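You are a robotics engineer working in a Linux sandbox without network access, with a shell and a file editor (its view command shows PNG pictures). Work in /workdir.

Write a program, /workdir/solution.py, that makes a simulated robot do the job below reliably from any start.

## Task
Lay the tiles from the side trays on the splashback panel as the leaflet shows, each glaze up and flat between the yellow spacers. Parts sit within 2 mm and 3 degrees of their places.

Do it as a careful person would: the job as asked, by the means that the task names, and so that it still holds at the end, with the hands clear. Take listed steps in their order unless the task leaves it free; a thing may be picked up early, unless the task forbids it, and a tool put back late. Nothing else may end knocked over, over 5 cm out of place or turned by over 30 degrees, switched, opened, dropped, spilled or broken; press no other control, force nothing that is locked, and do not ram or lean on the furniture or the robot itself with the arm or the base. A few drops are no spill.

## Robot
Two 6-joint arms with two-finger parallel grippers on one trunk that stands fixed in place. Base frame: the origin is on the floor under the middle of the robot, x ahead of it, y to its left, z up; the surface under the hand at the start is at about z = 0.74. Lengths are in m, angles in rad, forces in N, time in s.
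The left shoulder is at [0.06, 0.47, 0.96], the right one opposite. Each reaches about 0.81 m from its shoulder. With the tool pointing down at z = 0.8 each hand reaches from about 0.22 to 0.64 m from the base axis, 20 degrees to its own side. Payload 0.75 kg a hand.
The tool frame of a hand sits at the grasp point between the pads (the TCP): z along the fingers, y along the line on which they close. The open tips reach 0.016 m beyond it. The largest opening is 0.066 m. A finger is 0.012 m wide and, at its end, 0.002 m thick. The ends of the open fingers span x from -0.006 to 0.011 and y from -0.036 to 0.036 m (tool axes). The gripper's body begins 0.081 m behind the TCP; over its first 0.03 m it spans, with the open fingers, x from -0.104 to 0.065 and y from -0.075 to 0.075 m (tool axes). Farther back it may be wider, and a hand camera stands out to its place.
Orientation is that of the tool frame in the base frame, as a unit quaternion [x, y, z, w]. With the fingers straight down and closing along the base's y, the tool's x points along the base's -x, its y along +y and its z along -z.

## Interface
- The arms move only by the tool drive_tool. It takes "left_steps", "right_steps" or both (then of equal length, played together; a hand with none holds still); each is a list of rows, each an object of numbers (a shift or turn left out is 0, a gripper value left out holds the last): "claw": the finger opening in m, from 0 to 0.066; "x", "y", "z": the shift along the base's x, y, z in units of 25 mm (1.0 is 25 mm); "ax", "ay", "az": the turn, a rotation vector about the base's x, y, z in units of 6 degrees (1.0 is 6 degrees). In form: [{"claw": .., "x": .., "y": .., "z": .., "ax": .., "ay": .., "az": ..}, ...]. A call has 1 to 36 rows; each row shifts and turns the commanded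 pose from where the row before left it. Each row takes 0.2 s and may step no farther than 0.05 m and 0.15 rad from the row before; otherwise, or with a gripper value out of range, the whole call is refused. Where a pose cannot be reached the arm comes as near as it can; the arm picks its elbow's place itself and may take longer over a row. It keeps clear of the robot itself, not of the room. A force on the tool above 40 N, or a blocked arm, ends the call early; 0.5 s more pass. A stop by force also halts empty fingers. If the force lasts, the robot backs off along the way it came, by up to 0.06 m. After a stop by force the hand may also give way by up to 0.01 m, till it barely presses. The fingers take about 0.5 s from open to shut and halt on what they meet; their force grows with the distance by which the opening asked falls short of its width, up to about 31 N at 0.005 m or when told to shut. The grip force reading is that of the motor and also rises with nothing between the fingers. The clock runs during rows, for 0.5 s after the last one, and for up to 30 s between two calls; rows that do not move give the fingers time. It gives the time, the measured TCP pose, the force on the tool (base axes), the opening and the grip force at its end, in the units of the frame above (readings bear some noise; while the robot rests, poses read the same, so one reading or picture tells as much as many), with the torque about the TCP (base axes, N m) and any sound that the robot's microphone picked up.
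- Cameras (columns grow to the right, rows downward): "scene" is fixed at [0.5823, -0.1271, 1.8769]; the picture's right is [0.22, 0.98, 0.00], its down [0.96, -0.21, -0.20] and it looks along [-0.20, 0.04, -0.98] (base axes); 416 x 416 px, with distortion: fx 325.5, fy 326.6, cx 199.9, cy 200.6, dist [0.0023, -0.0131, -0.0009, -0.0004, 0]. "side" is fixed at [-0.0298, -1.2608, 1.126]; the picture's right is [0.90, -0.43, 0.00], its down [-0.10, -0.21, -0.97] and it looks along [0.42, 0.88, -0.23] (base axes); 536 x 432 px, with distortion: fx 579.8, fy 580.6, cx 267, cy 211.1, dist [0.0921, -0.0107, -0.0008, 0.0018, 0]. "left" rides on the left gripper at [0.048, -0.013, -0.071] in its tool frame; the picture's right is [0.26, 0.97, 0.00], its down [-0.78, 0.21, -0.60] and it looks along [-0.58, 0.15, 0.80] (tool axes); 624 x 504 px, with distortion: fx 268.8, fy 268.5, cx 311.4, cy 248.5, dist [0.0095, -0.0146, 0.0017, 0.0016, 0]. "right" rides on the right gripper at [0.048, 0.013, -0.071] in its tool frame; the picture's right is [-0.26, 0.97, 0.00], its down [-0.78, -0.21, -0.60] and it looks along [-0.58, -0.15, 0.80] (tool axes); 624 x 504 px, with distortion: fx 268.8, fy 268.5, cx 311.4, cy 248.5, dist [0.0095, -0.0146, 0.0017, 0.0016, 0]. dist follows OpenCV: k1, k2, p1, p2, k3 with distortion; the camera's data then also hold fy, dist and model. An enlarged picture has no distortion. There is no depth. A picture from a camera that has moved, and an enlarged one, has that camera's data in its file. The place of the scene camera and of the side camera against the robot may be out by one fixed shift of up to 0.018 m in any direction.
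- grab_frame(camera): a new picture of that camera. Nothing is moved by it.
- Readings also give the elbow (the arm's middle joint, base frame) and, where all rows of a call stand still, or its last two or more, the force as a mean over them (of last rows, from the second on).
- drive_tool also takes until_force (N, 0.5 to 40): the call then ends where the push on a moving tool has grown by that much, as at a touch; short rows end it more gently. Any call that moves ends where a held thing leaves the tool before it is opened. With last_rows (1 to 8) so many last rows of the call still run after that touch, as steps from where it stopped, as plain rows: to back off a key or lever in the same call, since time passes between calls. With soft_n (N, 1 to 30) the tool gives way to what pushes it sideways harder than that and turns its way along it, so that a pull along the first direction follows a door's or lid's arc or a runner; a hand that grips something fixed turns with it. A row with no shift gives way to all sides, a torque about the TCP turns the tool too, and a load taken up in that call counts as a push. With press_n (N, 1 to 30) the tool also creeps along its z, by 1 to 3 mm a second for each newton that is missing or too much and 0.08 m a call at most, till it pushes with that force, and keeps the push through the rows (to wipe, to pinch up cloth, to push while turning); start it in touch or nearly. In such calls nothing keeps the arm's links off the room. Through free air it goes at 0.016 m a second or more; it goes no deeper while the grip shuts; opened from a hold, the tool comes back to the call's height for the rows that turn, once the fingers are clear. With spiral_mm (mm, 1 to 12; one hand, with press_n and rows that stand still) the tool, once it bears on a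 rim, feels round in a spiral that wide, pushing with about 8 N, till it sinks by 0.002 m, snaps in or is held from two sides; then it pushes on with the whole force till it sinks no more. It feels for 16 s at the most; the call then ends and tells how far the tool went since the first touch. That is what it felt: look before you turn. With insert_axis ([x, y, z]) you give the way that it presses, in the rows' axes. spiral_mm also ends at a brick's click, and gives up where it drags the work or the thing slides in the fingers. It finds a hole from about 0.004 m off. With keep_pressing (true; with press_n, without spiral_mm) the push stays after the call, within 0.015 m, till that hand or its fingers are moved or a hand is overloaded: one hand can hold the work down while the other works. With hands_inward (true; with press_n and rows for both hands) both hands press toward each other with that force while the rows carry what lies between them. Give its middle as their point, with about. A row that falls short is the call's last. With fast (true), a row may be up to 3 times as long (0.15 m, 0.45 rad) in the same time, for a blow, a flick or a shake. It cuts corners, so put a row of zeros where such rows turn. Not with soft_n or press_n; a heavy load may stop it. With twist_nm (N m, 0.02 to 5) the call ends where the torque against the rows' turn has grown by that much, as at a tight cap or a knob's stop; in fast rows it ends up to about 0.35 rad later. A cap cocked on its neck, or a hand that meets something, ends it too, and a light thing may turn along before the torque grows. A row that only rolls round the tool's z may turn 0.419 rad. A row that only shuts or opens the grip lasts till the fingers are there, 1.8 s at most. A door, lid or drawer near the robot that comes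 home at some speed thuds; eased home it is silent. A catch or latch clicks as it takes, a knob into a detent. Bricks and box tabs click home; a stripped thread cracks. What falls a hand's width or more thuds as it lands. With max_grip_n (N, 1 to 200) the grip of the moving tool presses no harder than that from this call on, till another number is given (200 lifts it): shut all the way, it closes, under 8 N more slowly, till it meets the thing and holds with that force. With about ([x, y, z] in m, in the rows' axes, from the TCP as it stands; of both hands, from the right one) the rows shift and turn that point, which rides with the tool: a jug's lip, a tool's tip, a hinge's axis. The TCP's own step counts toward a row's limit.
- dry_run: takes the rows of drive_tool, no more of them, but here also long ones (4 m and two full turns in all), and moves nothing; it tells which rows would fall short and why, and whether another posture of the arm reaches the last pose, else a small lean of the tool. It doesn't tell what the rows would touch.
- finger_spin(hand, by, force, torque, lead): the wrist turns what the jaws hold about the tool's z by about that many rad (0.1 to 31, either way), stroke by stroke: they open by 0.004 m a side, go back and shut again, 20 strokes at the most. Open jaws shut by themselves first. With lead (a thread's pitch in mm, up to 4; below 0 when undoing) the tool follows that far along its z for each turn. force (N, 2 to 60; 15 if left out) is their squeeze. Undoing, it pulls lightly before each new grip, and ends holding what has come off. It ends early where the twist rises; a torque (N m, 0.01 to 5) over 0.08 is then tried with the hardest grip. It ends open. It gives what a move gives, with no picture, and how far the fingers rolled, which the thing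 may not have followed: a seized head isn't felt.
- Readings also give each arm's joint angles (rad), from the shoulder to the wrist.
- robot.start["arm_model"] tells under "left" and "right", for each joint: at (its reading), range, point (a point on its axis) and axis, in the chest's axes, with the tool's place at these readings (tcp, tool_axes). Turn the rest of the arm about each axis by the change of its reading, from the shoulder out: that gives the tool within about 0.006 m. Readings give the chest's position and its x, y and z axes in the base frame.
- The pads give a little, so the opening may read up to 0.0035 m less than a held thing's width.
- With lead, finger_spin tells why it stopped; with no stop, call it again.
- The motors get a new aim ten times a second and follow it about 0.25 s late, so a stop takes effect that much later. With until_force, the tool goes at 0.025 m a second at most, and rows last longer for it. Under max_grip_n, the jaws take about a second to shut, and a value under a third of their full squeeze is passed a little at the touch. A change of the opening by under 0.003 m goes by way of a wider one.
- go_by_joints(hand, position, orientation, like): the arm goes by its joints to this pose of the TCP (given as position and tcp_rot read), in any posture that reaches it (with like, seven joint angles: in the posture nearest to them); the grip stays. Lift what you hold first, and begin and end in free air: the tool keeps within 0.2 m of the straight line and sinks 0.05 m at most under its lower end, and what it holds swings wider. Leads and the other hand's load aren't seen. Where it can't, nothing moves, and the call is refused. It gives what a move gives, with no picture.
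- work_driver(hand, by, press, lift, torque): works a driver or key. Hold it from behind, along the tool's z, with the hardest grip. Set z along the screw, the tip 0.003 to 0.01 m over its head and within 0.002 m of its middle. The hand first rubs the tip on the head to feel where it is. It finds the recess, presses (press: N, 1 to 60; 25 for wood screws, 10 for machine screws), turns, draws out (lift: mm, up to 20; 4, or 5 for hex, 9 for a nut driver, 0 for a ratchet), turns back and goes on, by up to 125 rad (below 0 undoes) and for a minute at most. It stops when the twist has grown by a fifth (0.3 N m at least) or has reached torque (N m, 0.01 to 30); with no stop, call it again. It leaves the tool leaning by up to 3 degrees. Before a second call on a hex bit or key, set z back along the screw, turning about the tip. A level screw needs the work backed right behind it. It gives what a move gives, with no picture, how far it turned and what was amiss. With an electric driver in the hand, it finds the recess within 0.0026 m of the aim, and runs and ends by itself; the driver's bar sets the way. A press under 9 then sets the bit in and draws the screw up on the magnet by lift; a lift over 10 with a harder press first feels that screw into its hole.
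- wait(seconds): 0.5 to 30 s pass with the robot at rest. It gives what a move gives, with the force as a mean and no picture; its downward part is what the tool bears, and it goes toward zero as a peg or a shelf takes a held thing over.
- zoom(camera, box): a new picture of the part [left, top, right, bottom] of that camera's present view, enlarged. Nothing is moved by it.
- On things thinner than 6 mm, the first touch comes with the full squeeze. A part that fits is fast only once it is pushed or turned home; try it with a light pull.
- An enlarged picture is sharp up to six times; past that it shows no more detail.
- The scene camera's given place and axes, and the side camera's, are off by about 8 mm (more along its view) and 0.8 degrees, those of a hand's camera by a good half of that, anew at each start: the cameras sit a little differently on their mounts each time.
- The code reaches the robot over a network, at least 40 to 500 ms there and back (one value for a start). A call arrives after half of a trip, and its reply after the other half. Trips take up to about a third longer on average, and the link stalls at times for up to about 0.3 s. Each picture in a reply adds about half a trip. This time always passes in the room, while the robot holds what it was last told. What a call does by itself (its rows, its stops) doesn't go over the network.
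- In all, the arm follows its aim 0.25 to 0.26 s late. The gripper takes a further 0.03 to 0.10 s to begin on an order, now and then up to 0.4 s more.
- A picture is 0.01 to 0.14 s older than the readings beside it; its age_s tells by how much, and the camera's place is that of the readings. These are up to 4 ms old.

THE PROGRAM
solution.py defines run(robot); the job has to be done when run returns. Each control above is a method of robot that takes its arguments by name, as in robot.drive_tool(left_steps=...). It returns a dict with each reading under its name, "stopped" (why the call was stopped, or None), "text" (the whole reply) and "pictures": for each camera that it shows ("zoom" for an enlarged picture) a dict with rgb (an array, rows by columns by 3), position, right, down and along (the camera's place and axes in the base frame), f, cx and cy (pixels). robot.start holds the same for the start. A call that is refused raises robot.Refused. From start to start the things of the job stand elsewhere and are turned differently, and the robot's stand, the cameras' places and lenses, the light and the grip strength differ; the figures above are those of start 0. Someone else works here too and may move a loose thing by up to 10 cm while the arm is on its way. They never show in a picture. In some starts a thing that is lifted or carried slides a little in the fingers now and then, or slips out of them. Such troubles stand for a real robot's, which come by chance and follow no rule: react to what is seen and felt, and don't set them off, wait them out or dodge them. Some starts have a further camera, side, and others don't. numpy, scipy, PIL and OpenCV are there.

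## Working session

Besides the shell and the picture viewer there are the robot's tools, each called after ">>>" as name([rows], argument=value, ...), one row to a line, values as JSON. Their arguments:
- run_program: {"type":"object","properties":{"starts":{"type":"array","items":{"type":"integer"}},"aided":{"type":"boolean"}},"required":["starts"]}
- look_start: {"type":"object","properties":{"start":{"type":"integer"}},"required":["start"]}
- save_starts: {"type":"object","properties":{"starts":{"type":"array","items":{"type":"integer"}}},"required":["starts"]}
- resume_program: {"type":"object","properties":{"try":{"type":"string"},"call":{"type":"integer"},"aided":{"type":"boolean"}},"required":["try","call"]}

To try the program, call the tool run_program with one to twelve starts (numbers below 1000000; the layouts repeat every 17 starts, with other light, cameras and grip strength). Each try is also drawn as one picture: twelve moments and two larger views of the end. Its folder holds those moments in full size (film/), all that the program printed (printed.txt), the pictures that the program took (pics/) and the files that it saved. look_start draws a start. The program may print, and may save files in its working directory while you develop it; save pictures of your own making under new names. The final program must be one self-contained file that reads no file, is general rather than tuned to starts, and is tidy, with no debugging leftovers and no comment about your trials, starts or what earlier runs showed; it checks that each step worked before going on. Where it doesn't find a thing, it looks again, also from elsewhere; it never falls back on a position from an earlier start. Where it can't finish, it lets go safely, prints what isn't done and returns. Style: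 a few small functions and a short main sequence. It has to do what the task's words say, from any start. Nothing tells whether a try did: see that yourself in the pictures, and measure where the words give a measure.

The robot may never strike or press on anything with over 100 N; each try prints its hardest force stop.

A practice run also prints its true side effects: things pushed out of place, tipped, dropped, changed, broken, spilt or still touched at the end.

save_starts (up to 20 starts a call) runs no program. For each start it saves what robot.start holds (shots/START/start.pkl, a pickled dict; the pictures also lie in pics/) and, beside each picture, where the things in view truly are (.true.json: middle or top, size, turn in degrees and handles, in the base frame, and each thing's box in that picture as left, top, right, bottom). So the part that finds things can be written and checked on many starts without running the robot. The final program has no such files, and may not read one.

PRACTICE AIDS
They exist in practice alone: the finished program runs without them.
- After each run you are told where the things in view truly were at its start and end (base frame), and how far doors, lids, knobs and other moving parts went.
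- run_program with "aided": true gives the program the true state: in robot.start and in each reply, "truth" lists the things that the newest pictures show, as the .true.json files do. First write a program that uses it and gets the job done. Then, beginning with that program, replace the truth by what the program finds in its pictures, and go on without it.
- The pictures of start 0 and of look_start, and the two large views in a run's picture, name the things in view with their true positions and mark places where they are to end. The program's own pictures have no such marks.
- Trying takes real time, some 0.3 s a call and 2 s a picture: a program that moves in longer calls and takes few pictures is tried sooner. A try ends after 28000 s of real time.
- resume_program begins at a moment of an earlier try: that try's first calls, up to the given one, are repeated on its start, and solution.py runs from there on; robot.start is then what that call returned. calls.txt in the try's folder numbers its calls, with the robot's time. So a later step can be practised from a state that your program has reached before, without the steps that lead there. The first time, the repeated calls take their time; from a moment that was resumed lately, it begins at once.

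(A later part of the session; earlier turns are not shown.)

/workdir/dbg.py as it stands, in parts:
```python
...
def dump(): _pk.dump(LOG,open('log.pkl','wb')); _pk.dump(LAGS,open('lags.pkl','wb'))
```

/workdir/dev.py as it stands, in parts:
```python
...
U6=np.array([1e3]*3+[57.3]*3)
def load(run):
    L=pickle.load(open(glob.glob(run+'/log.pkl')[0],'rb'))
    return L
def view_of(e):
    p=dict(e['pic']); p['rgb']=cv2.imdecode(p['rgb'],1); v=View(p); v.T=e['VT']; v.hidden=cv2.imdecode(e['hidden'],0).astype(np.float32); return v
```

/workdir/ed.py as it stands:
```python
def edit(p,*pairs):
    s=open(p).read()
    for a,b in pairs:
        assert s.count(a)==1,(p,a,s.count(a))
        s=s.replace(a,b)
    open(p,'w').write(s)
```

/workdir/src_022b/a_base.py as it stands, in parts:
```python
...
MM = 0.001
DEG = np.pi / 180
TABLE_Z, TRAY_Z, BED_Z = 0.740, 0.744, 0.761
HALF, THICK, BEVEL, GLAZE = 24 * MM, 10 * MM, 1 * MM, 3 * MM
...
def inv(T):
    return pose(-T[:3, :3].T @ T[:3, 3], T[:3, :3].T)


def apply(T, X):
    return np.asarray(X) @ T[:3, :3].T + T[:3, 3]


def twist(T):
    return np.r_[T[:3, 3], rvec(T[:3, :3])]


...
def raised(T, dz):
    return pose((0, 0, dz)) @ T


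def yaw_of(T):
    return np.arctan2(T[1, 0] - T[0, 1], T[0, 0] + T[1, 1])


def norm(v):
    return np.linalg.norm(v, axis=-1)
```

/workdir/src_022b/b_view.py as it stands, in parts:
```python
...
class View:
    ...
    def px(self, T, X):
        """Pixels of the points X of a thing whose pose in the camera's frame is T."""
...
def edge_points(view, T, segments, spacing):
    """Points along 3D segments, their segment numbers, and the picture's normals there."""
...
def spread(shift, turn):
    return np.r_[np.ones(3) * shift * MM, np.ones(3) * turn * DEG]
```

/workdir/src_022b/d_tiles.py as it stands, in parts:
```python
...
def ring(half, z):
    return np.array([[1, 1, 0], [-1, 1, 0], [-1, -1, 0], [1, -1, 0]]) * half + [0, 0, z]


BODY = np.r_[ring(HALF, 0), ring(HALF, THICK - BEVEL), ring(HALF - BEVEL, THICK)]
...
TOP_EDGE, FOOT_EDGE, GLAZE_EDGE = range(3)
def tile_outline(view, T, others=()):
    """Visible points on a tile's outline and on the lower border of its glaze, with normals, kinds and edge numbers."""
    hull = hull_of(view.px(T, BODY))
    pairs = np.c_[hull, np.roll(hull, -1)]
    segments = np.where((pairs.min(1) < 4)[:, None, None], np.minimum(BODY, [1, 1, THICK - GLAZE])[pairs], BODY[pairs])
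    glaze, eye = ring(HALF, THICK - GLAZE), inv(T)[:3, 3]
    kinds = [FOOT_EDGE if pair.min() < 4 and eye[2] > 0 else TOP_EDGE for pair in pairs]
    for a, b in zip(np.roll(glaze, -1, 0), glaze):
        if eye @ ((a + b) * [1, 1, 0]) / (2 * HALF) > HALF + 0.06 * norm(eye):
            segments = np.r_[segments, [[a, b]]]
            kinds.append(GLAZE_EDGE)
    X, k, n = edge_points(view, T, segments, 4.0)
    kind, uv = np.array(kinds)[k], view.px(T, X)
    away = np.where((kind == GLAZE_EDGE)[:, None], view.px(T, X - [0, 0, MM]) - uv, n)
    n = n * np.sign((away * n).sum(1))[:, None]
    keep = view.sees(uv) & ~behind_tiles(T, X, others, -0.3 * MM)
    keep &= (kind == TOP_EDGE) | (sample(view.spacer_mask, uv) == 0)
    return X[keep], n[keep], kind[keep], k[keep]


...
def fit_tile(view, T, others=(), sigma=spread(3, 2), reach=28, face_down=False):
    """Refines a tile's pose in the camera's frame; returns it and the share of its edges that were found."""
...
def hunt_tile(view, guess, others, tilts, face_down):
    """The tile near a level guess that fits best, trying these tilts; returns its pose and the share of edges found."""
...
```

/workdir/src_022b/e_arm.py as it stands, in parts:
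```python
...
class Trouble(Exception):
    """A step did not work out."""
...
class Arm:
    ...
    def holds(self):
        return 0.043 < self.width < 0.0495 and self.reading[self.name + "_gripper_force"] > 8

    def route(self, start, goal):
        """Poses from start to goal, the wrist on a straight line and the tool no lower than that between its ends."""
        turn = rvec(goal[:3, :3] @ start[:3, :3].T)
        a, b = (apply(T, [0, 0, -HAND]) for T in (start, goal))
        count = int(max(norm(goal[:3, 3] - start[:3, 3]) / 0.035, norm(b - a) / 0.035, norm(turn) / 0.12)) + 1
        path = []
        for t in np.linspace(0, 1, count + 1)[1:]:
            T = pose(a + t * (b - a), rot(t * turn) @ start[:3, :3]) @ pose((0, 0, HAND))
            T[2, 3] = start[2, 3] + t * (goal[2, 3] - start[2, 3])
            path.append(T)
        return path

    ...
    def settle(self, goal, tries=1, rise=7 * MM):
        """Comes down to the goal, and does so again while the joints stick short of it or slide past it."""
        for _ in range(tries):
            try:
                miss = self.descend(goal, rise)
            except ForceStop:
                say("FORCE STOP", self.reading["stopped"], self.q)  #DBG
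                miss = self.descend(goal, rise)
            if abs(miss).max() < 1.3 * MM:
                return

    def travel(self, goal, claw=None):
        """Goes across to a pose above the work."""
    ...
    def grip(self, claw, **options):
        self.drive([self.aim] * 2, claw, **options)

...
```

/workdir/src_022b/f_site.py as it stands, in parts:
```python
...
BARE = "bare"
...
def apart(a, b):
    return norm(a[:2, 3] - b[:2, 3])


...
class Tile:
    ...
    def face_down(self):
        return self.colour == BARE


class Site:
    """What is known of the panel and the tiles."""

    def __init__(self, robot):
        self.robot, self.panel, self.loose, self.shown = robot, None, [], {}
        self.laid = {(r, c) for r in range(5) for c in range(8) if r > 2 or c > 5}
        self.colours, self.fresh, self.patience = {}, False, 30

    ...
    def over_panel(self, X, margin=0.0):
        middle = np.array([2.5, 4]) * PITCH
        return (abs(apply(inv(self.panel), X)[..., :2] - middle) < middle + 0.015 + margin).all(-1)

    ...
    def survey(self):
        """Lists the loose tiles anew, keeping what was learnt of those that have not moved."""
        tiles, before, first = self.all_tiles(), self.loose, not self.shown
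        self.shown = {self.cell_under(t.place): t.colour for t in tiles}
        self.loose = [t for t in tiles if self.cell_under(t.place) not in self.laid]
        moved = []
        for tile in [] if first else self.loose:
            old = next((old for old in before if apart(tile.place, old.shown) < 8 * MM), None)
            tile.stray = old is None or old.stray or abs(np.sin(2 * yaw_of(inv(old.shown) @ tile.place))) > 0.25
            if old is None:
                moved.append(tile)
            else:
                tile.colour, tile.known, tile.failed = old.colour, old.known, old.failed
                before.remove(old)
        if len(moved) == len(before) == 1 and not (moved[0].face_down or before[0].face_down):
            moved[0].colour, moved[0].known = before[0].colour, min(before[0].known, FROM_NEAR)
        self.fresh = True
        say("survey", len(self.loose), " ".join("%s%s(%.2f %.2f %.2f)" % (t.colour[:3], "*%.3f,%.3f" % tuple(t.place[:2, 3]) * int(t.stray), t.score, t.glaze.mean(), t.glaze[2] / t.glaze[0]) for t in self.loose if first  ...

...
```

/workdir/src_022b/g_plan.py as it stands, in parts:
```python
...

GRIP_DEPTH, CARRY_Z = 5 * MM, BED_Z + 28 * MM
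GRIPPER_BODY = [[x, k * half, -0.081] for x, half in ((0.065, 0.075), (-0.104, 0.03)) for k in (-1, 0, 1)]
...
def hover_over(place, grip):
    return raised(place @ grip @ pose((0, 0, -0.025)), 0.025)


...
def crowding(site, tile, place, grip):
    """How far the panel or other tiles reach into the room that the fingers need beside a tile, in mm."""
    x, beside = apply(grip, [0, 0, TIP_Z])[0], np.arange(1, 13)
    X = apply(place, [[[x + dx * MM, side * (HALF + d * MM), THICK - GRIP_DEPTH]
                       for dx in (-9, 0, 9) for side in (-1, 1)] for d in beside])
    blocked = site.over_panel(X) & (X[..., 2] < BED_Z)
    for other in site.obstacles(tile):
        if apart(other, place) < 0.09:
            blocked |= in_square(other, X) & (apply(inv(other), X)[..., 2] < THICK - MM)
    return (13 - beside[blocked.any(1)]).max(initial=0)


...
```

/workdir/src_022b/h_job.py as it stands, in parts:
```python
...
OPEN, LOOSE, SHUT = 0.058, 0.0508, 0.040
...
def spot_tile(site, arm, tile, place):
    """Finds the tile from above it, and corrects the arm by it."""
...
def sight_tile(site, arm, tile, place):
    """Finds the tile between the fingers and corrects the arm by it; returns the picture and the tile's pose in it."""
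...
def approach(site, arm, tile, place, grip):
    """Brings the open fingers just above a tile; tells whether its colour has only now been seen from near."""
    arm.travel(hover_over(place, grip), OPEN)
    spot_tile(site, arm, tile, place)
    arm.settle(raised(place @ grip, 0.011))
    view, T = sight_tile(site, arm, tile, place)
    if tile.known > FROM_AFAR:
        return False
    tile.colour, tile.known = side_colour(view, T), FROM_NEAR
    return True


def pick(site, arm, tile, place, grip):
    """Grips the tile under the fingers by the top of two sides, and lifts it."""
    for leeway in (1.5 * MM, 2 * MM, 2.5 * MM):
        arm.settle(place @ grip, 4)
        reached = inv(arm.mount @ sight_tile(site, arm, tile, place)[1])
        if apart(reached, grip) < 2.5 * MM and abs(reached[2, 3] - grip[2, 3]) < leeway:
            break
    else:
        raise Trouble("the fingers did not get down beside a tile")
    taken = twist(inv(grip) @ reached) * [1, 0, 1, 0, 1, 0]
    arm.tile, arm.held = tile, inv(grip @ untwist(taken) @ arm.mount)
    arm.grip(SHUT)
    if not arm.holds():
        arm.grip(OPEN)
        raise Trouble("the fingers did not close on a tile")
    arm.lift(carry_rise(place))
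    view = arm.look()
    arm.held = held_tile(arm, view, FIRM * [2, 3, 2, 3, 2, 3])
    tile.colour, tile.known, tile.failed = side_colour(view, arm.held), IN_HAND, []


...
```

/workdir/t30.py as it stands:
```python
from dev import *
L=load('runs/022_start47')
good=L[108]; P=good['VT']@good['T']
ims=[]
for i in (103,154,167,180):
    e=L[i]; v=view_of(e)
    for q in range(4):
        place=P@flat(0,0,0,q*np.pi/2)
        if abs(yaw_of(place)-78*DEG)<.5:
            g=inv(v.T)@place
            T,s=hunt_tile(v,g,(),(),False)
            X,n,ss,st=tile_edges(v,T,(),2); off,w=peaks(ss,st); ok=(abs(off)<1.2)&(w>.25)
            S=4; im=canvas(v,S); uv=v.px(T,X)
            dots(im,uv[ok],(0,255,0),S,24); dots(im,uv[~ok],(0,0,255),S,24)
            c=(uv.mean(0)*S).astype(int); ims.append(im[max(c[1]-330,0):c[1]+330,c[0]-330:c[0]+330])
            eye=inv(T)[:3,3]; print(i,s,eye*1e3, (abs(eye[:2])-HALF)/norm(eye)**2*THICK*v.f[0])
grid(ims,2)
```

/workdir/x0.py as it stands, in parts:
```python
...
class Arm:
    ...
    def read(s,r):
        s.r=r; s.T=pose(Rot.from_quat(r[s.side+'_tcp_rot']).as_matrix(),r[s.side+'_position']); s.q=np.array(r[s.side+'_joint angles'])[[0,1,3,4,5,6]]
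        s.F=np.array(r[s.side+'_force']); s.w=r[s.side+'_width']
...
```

View /workdir/v/a.png

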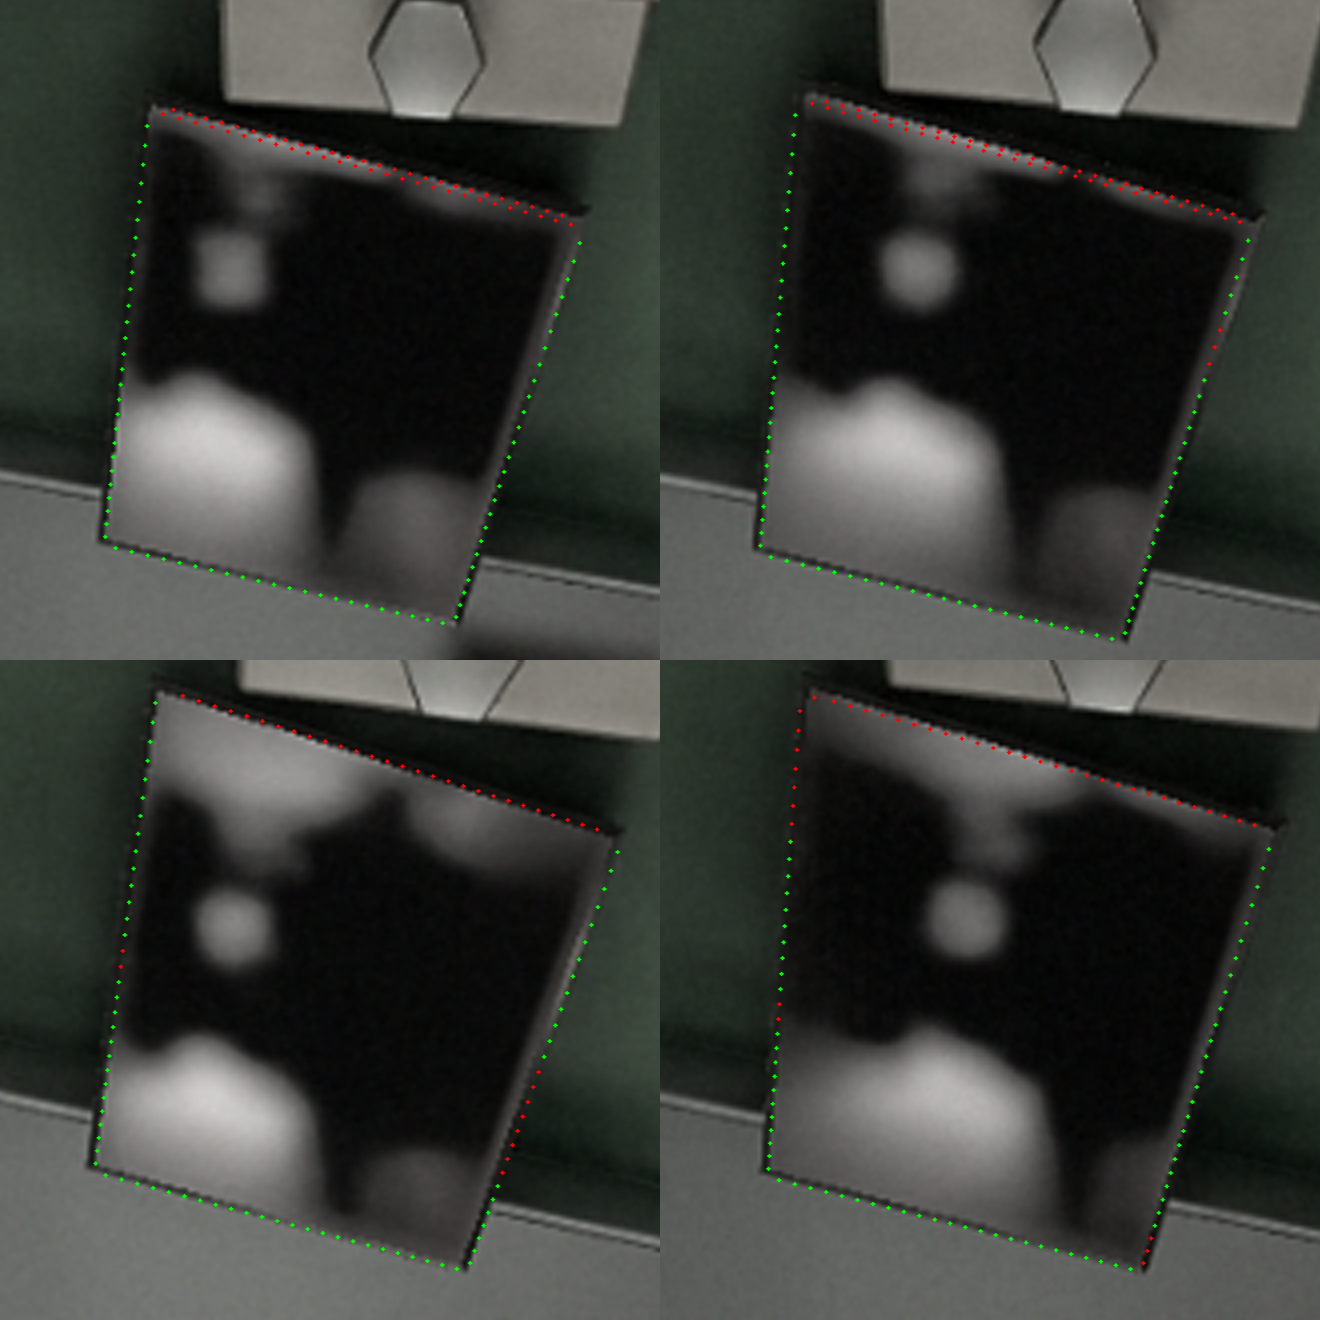

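```bash
cd /workdir && cat > /tmp/e.py <<'E'
import sys; sys.path.insert(0,'/workdir')
from ed import edit
edit('src/d_tiles.py',
('''    pairs = np.c_[hull, np.roll(hull, -1)]
    segments = np.where((pairs.min(1) < 4)[:, None, None], np.minimum(BODY, [1, 1, THICK - GLAZE])[pairs], BODY[pairs])
    glaze, eye = ring(HALF, THICK - GLAZE), inv(T)[:3, 3]
    kinds = [FOOT_EDGE if pair.min() < 4 and eye[2] > 0 else TOP_EDGE for pair in pairs]
    for a, b in zip(np.roll(glaze, -1, 0), glaze):
        if eye @ ((a + b) * [1, 1, 0]) / (2 * HALF) > HALF + 0.06 * norm(eye):
            segments = np.r_[segments, [[a, b]]]
            kinds.append(GLAZE_EDGE)
    X, k, n = edge_points(view, T, segments, 4.0)
    kind, uv = np.array(kinds)[k], view.px(T, X)
''','''    pairs, glaze, eye = np.c_[hull, np.roll(hull, -1)], ring(HALF, THICK - GLAZE), inv(T)[:3, 3]
    borders = np.stack([np.roll(glaze, -1, 0), glaze], 1)
    side_pixels = (borders.mean(1)[:, :2] @ eye[:2] / HALF - HALF) * THICK * view.f[0] / (eye @ eye)
    borders = borders[side_pixels > 2.5]
    foot = (pairs.min(1) < 4) & (len(borders) > 0)
    outline = np.where(foot[:, None, None], np.minimum(BODY, [1, 1, THICK - GLAZE])[pairs], BODY[pairs])
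    kinds = np.r_[np.where(foot & (eye[2] > 0), FOOT_EDGE, TOP_EDGE), np.full(len(borders), GLAZE_EDGE)]
    X, k, n = edge_points(view, T, np.r_[outline, borders], 4.0)
    kind, uv = kinds[k], view.px(T, X)
'''))
edit('src/g_plan.py',
('''    X = apply(place, [[[x + dx * MM, side * (HALF + d * MM), THICK - GRIP_DEPTH]
                       for dx in (-9, 0, 9) for side in (-1, 1)] for d in beside])
    blocked = site.over_panel(X) & (X[..., 2] < BED_Z)
''','''    X = apply(place, [[[x + dx * MM, side * (HALF + (d + 0.45 * up) * MM), THICK - GRIP_DEPTH + up * MM]
                       for dx in (-9, 0, 9) for side in (-1, 1) for up in (0, 8, 16)] for d in beside])
    blocked = site.over_panel(X) & (X[..., 2] < BED_Z) | site.over_panel(X, BRACKET) & (X[..., 2] < TABLE_Z + BRACKET)
'''),
('GRIP_DEPTH, CARRY_Z = 5 * MM, BED_Z + 28 * MM','GRIP_DEPTH, CARRY_Z, BRACKET = 5 * MM, BED_Z + 28 * MM, 13 * MM'))
edit('src/e_arm.py',
('''    def route(self, start, goal):''','''    def blocked(self):
        """Whether the open fingers bear on something."""
        return not self.holds() and self.reading[self.name + "_force"][2] > 14

    def route(self, start, goal):'''),
("            if abs(miss).max() < 1.3 * MM:\n","            if abs(miss).max() < 1.3 * MM or self.blocked():\n"))
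edit('src/f_site.py',
('''                tile.colour, tile.known, tile.failed = old.colour, old.known, old.failed
                before.remove(old)
''','''                tile.take_over(old)
                before.remove(old)
'''),
('''            tile.stray = old is None or old.stray or abs(np.sin(2 * yaw_of(inv(old.shown) @ tile.place))) > 0.25
            if old is None:
''','''            if old is None:
                tile.stray = True
'''),
('''        return self.colour == BARE

''','''        return self.colour == BARE

    def take_over(self, old):
        """Keeps what was known of this tile; how it lies, only if it has not stirred."""
        turn = abs(np.sin(2 * yaw_of(inv(old.shown) @ self.shown)))
        self.colour, self.known, self.failed, self.stray = old.colour, old.known, old.failed, old.stray or turn > 0.25
        if old.examined and turn < 0.12 and apart(old.shown, self.shown) < 2.5 * MM:
            self.place, self.examined = old.place, True

'''))
edit('src/h_job.py',
('''    arm.travel(hover_over(place, grip), OPEN)
    spot_tile(site, arm, tile, place)
    arm.settle(raised(place @ grip, 0.011))
    view, T = sight_tile(site, arm, tile, place)
''','''    tile.examined = False
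    arm.travel(hover_over(place, grip), OPEN)
    spot_tile(site, arm, tile, place)
    arm.settle(raised(place @ grip, 0.011))
    view, T = sight_tile(site, arm, tile, place)
    tile.examined = tile.stray
'''))
E
python3 /tmp/e.py && grep -n "FORCE\|blocked" runs/021_start{27,29,40}/notes.txt | head; for r in 27 29 40; do grep -E "^ pick" runs/021_start$r/notes.txt | sed -E 's/ +/ /g' | awk -F'[][]' '{split($(NF-1),f,","); if (f[3]>9) print}' | cut -c1-170; done
```

```text
runs/021_start27/notes.txt:101:FORCE STOP stopped in row 4 (left hand): the force on the tool passed its limit at 40 N (the readings are from after the stop); the commanded pose is now the measured one [-1.01  1.37  0.46  0.61  1.02 -1.21]
 pick 0.94 [-0.08 -0.14 0.21 -0.08 -0.1 -0.04] black [26. 26. 25.] [71. 62. 52.] [65. 64. 60.] [-12.2, 3.7, 13.5]
 pick 1.00 [ 0.36 0.35 0.26 -0.02 -0.12 -0.04] white [75. 82. 81.] [57. 55. 47.] [131. 138. 130.] [-8.0, 0.3, 12.2]
 pick 1.00 [ 0.19 0.23 -0.04 0.03 -0. 0.08] white [74. 81. 79.] [58. 55. 48.] [135. 142. 134.] [-7.9, 0.7, 12.8]
 pick 1.00 [ 0.03 0.44 0.18 0.02 -0.01 0.04] white [76. 82. 80.] [58. 55. 48.] [131. 138. 131.] [-12.8, 0.6, 12.3]
 pick 1.00 [ 0.06 -0.24 0.06 -0.01 -0.1 0.05] white [63. 67. 65.] [51. 47. 39.] [164. 169. 163.] [-4.5, -1.4, 14.6]
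 pick 1.00 [-0.45 0. -0. -0.04 0.03 -0.11] white [70. 72. 70.] [54. 49. 42.] [175. 180. 175.] [-11.3, -5.9, 18.3]
```

```bash
cd /workdir && cat > /tmp/e.py <<'E'
import sys; sys.path.insert(0,'/workdir')
from ed import edit
edit('src/e_arm.py',('"_force"][2] > 14','"_force"][2] > 19'))
edit('src/h_job.py',
('''def pick(site, arm, tile, place, grip):
    """Grips the tile under the fingers by the top of two sides, and lifts it."""
    for leeway in (1.5 * MM, 2 * MM, 2.5 * MM):
        arm.settle(place @ grip, 4)
        reached = inv(arm.mount @ sight_tile(site, arm, tile, place)[1])
        if apart(reached, grip) < 2.5 * MM and abs(reached[2, 3] - grip[2, 3]) < leeway:
            break
    else:
        raise Trouble("the fingers did not get down beside a tile")
    taken = twist(inv(grip) @ reached) * [1, 0, 1, 0, 1, 0]
''','''def reach_down(site, arm, tile, place, grip):
    """Brings the open fingers down beside a tile; returns the tool's pose as seen, in the tile's frame."""
    for leeway in (1.5 * MM, 2 * MM, 2.5 * MM):
        arm.settle(place @ grip, 4)
        reached = inv(arm.mount @ sight_tile(site, arm, tile, place)[1])
        if apart(reached, grip) < 2.5 * MM and abs(reached[2, 3] - grip[2, 3]) < leeway:
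            return reached
        if arm.blocked():
            break
    raise Trouble("the fingers did not get down beside a tile")


def pick(site, arm, tile, place, grip):
    """Grips the tile under the fingers by the top of two sides, and lifts it."""
    taken = twist(inv(grip) @ reach_down(site, arm, tile, place, grip)) * [1, 0, 1, 0, 1, 0]
'''))
E
python3 /tmp/e.py && ./mk.sh && python3 t30.py && cat > t31.py <<'E'
import sys,glob
src=sys.argv[1]
from dev import *
if src!='src':
    for _f in sorted(glob.glob('/workdir/%s/[a-y]_*.py'%src)): exec(compile(open(_f).read(),_f,'exec'))
out=[]
for r in ['022_start47','021_start27','021_start40','022_start43','022_start46']:
    L=load('runs/'+r)
    for i,e in enumerate(L):
        if e['tag']=='spot' and i%2==0:
            T,s=hunt_tile(view_of(e),e['T0'],(),(),False)
        elif e['tag']=='examine':
            T,s=hunt_tile(view_of(e),e['T0'],(),(12*DEG,26*DEG,42*DEG),False)
        elif e['tag']=='pick' and i%4==0:
            T,s=fit_tile(view_of(e),e['T0'],(),spread(2,1.2),18)
        else: continue
        out.append((r,i,e['tag'],T,s))
pickle.dump(out,open('/tmp/%s.pkl'%src,'wb'))
E
nproc; (OMP_NUM_THREADS=1 python3 t31.py src & OMP_NUM_THREADS=1 python3 t31.py src_022b; wait) && python3 - <<'E'
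from dev import *
a,b=[pickle.load(open('/tmp/%s.pkl'%s,'rb')) for s in ('src_022b','src')]
print(len(a))
for x,y in zip(a,b):
    d=twist(inv(x[3])@y[3])*U6
    if abs(x[4]-y[4])>.03 or abs(d).max()>.7: print(x[:3],'%.2f %.2f'%(x[4],y[4]),d)
E
```

```text
103 1.0 [-36.4   -2.06 146.24] [ 1.47 -2.6 ]
154 0.9811320754716981 [-34.33   2.88 141.04] [ 1.32 -2.69]
167 0.9090909090909091 [-25.58  -2.55 141.6 ] [ 0.2  -2.78]
180 0.8738738738738738 [-28.77   7.18 140.63] [ 0.62 -2.19]
2
197
('022_start47', 18, 'examine') 0.77 0.91 [-1.53  0.26  0.96  1.57 -8.84  0.69]
('022_start47', 103, 'examine') 0.98 1.00 [-0.45  0.05  1.15 -0.01  9.68 -0.09]
('022_start47', 117, 'examine') 0.46 0.95 [-0.83 -0.28  1.42  0.61  0.59  0.74]
('022_start47', 167, 'examine') 0.56 0.97 [-0.31 -0.06  0.41 -0.26 -0.2   0.29]
('022_start47', 180, 'examine') 0.51 0.85 [-0.59 -0.19  1.06 -0.4  -1.22 -0.2 ]
('022_start47', 193, 'examine') 0.55 0.82 [ 0.32  0.02 -0.91  2.41 -3.32  1.11]
('022_start47', 281, 'examine') 0.50 0.91 [-0.65 -0.12  1.09  0.55  0.42  0.62]
('022_start47', 294, 'examine') 0.54 0.95 [-0.69 -0.16  1.19  0.17 -0.63  0.1 ]
('022_start47', 307, 'examine') 0.50 0.87 [-0.55 -0.13  0.94 -0.18 -1.03 -0.13]
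('022_start47', 323, 'examine') 0.51 0.96 [-0.55 -0.16  0.97 -0.1  -0.65  0.01]
('022_start47', 336, 'examine') 0.49 0.86 [-0.45 -0.13  0.82 -0.38 -0.68 -0.33]
('022_start47', 349, 'examine') 0.81 0.83 [ 0.09  0.48 -0.51  2.12  1.28  0.74]
('022_start47', 363, 'examine') 0.56 0.77 [ 0.47  0.68 -1.1   3.24  0.72  1.74]
```

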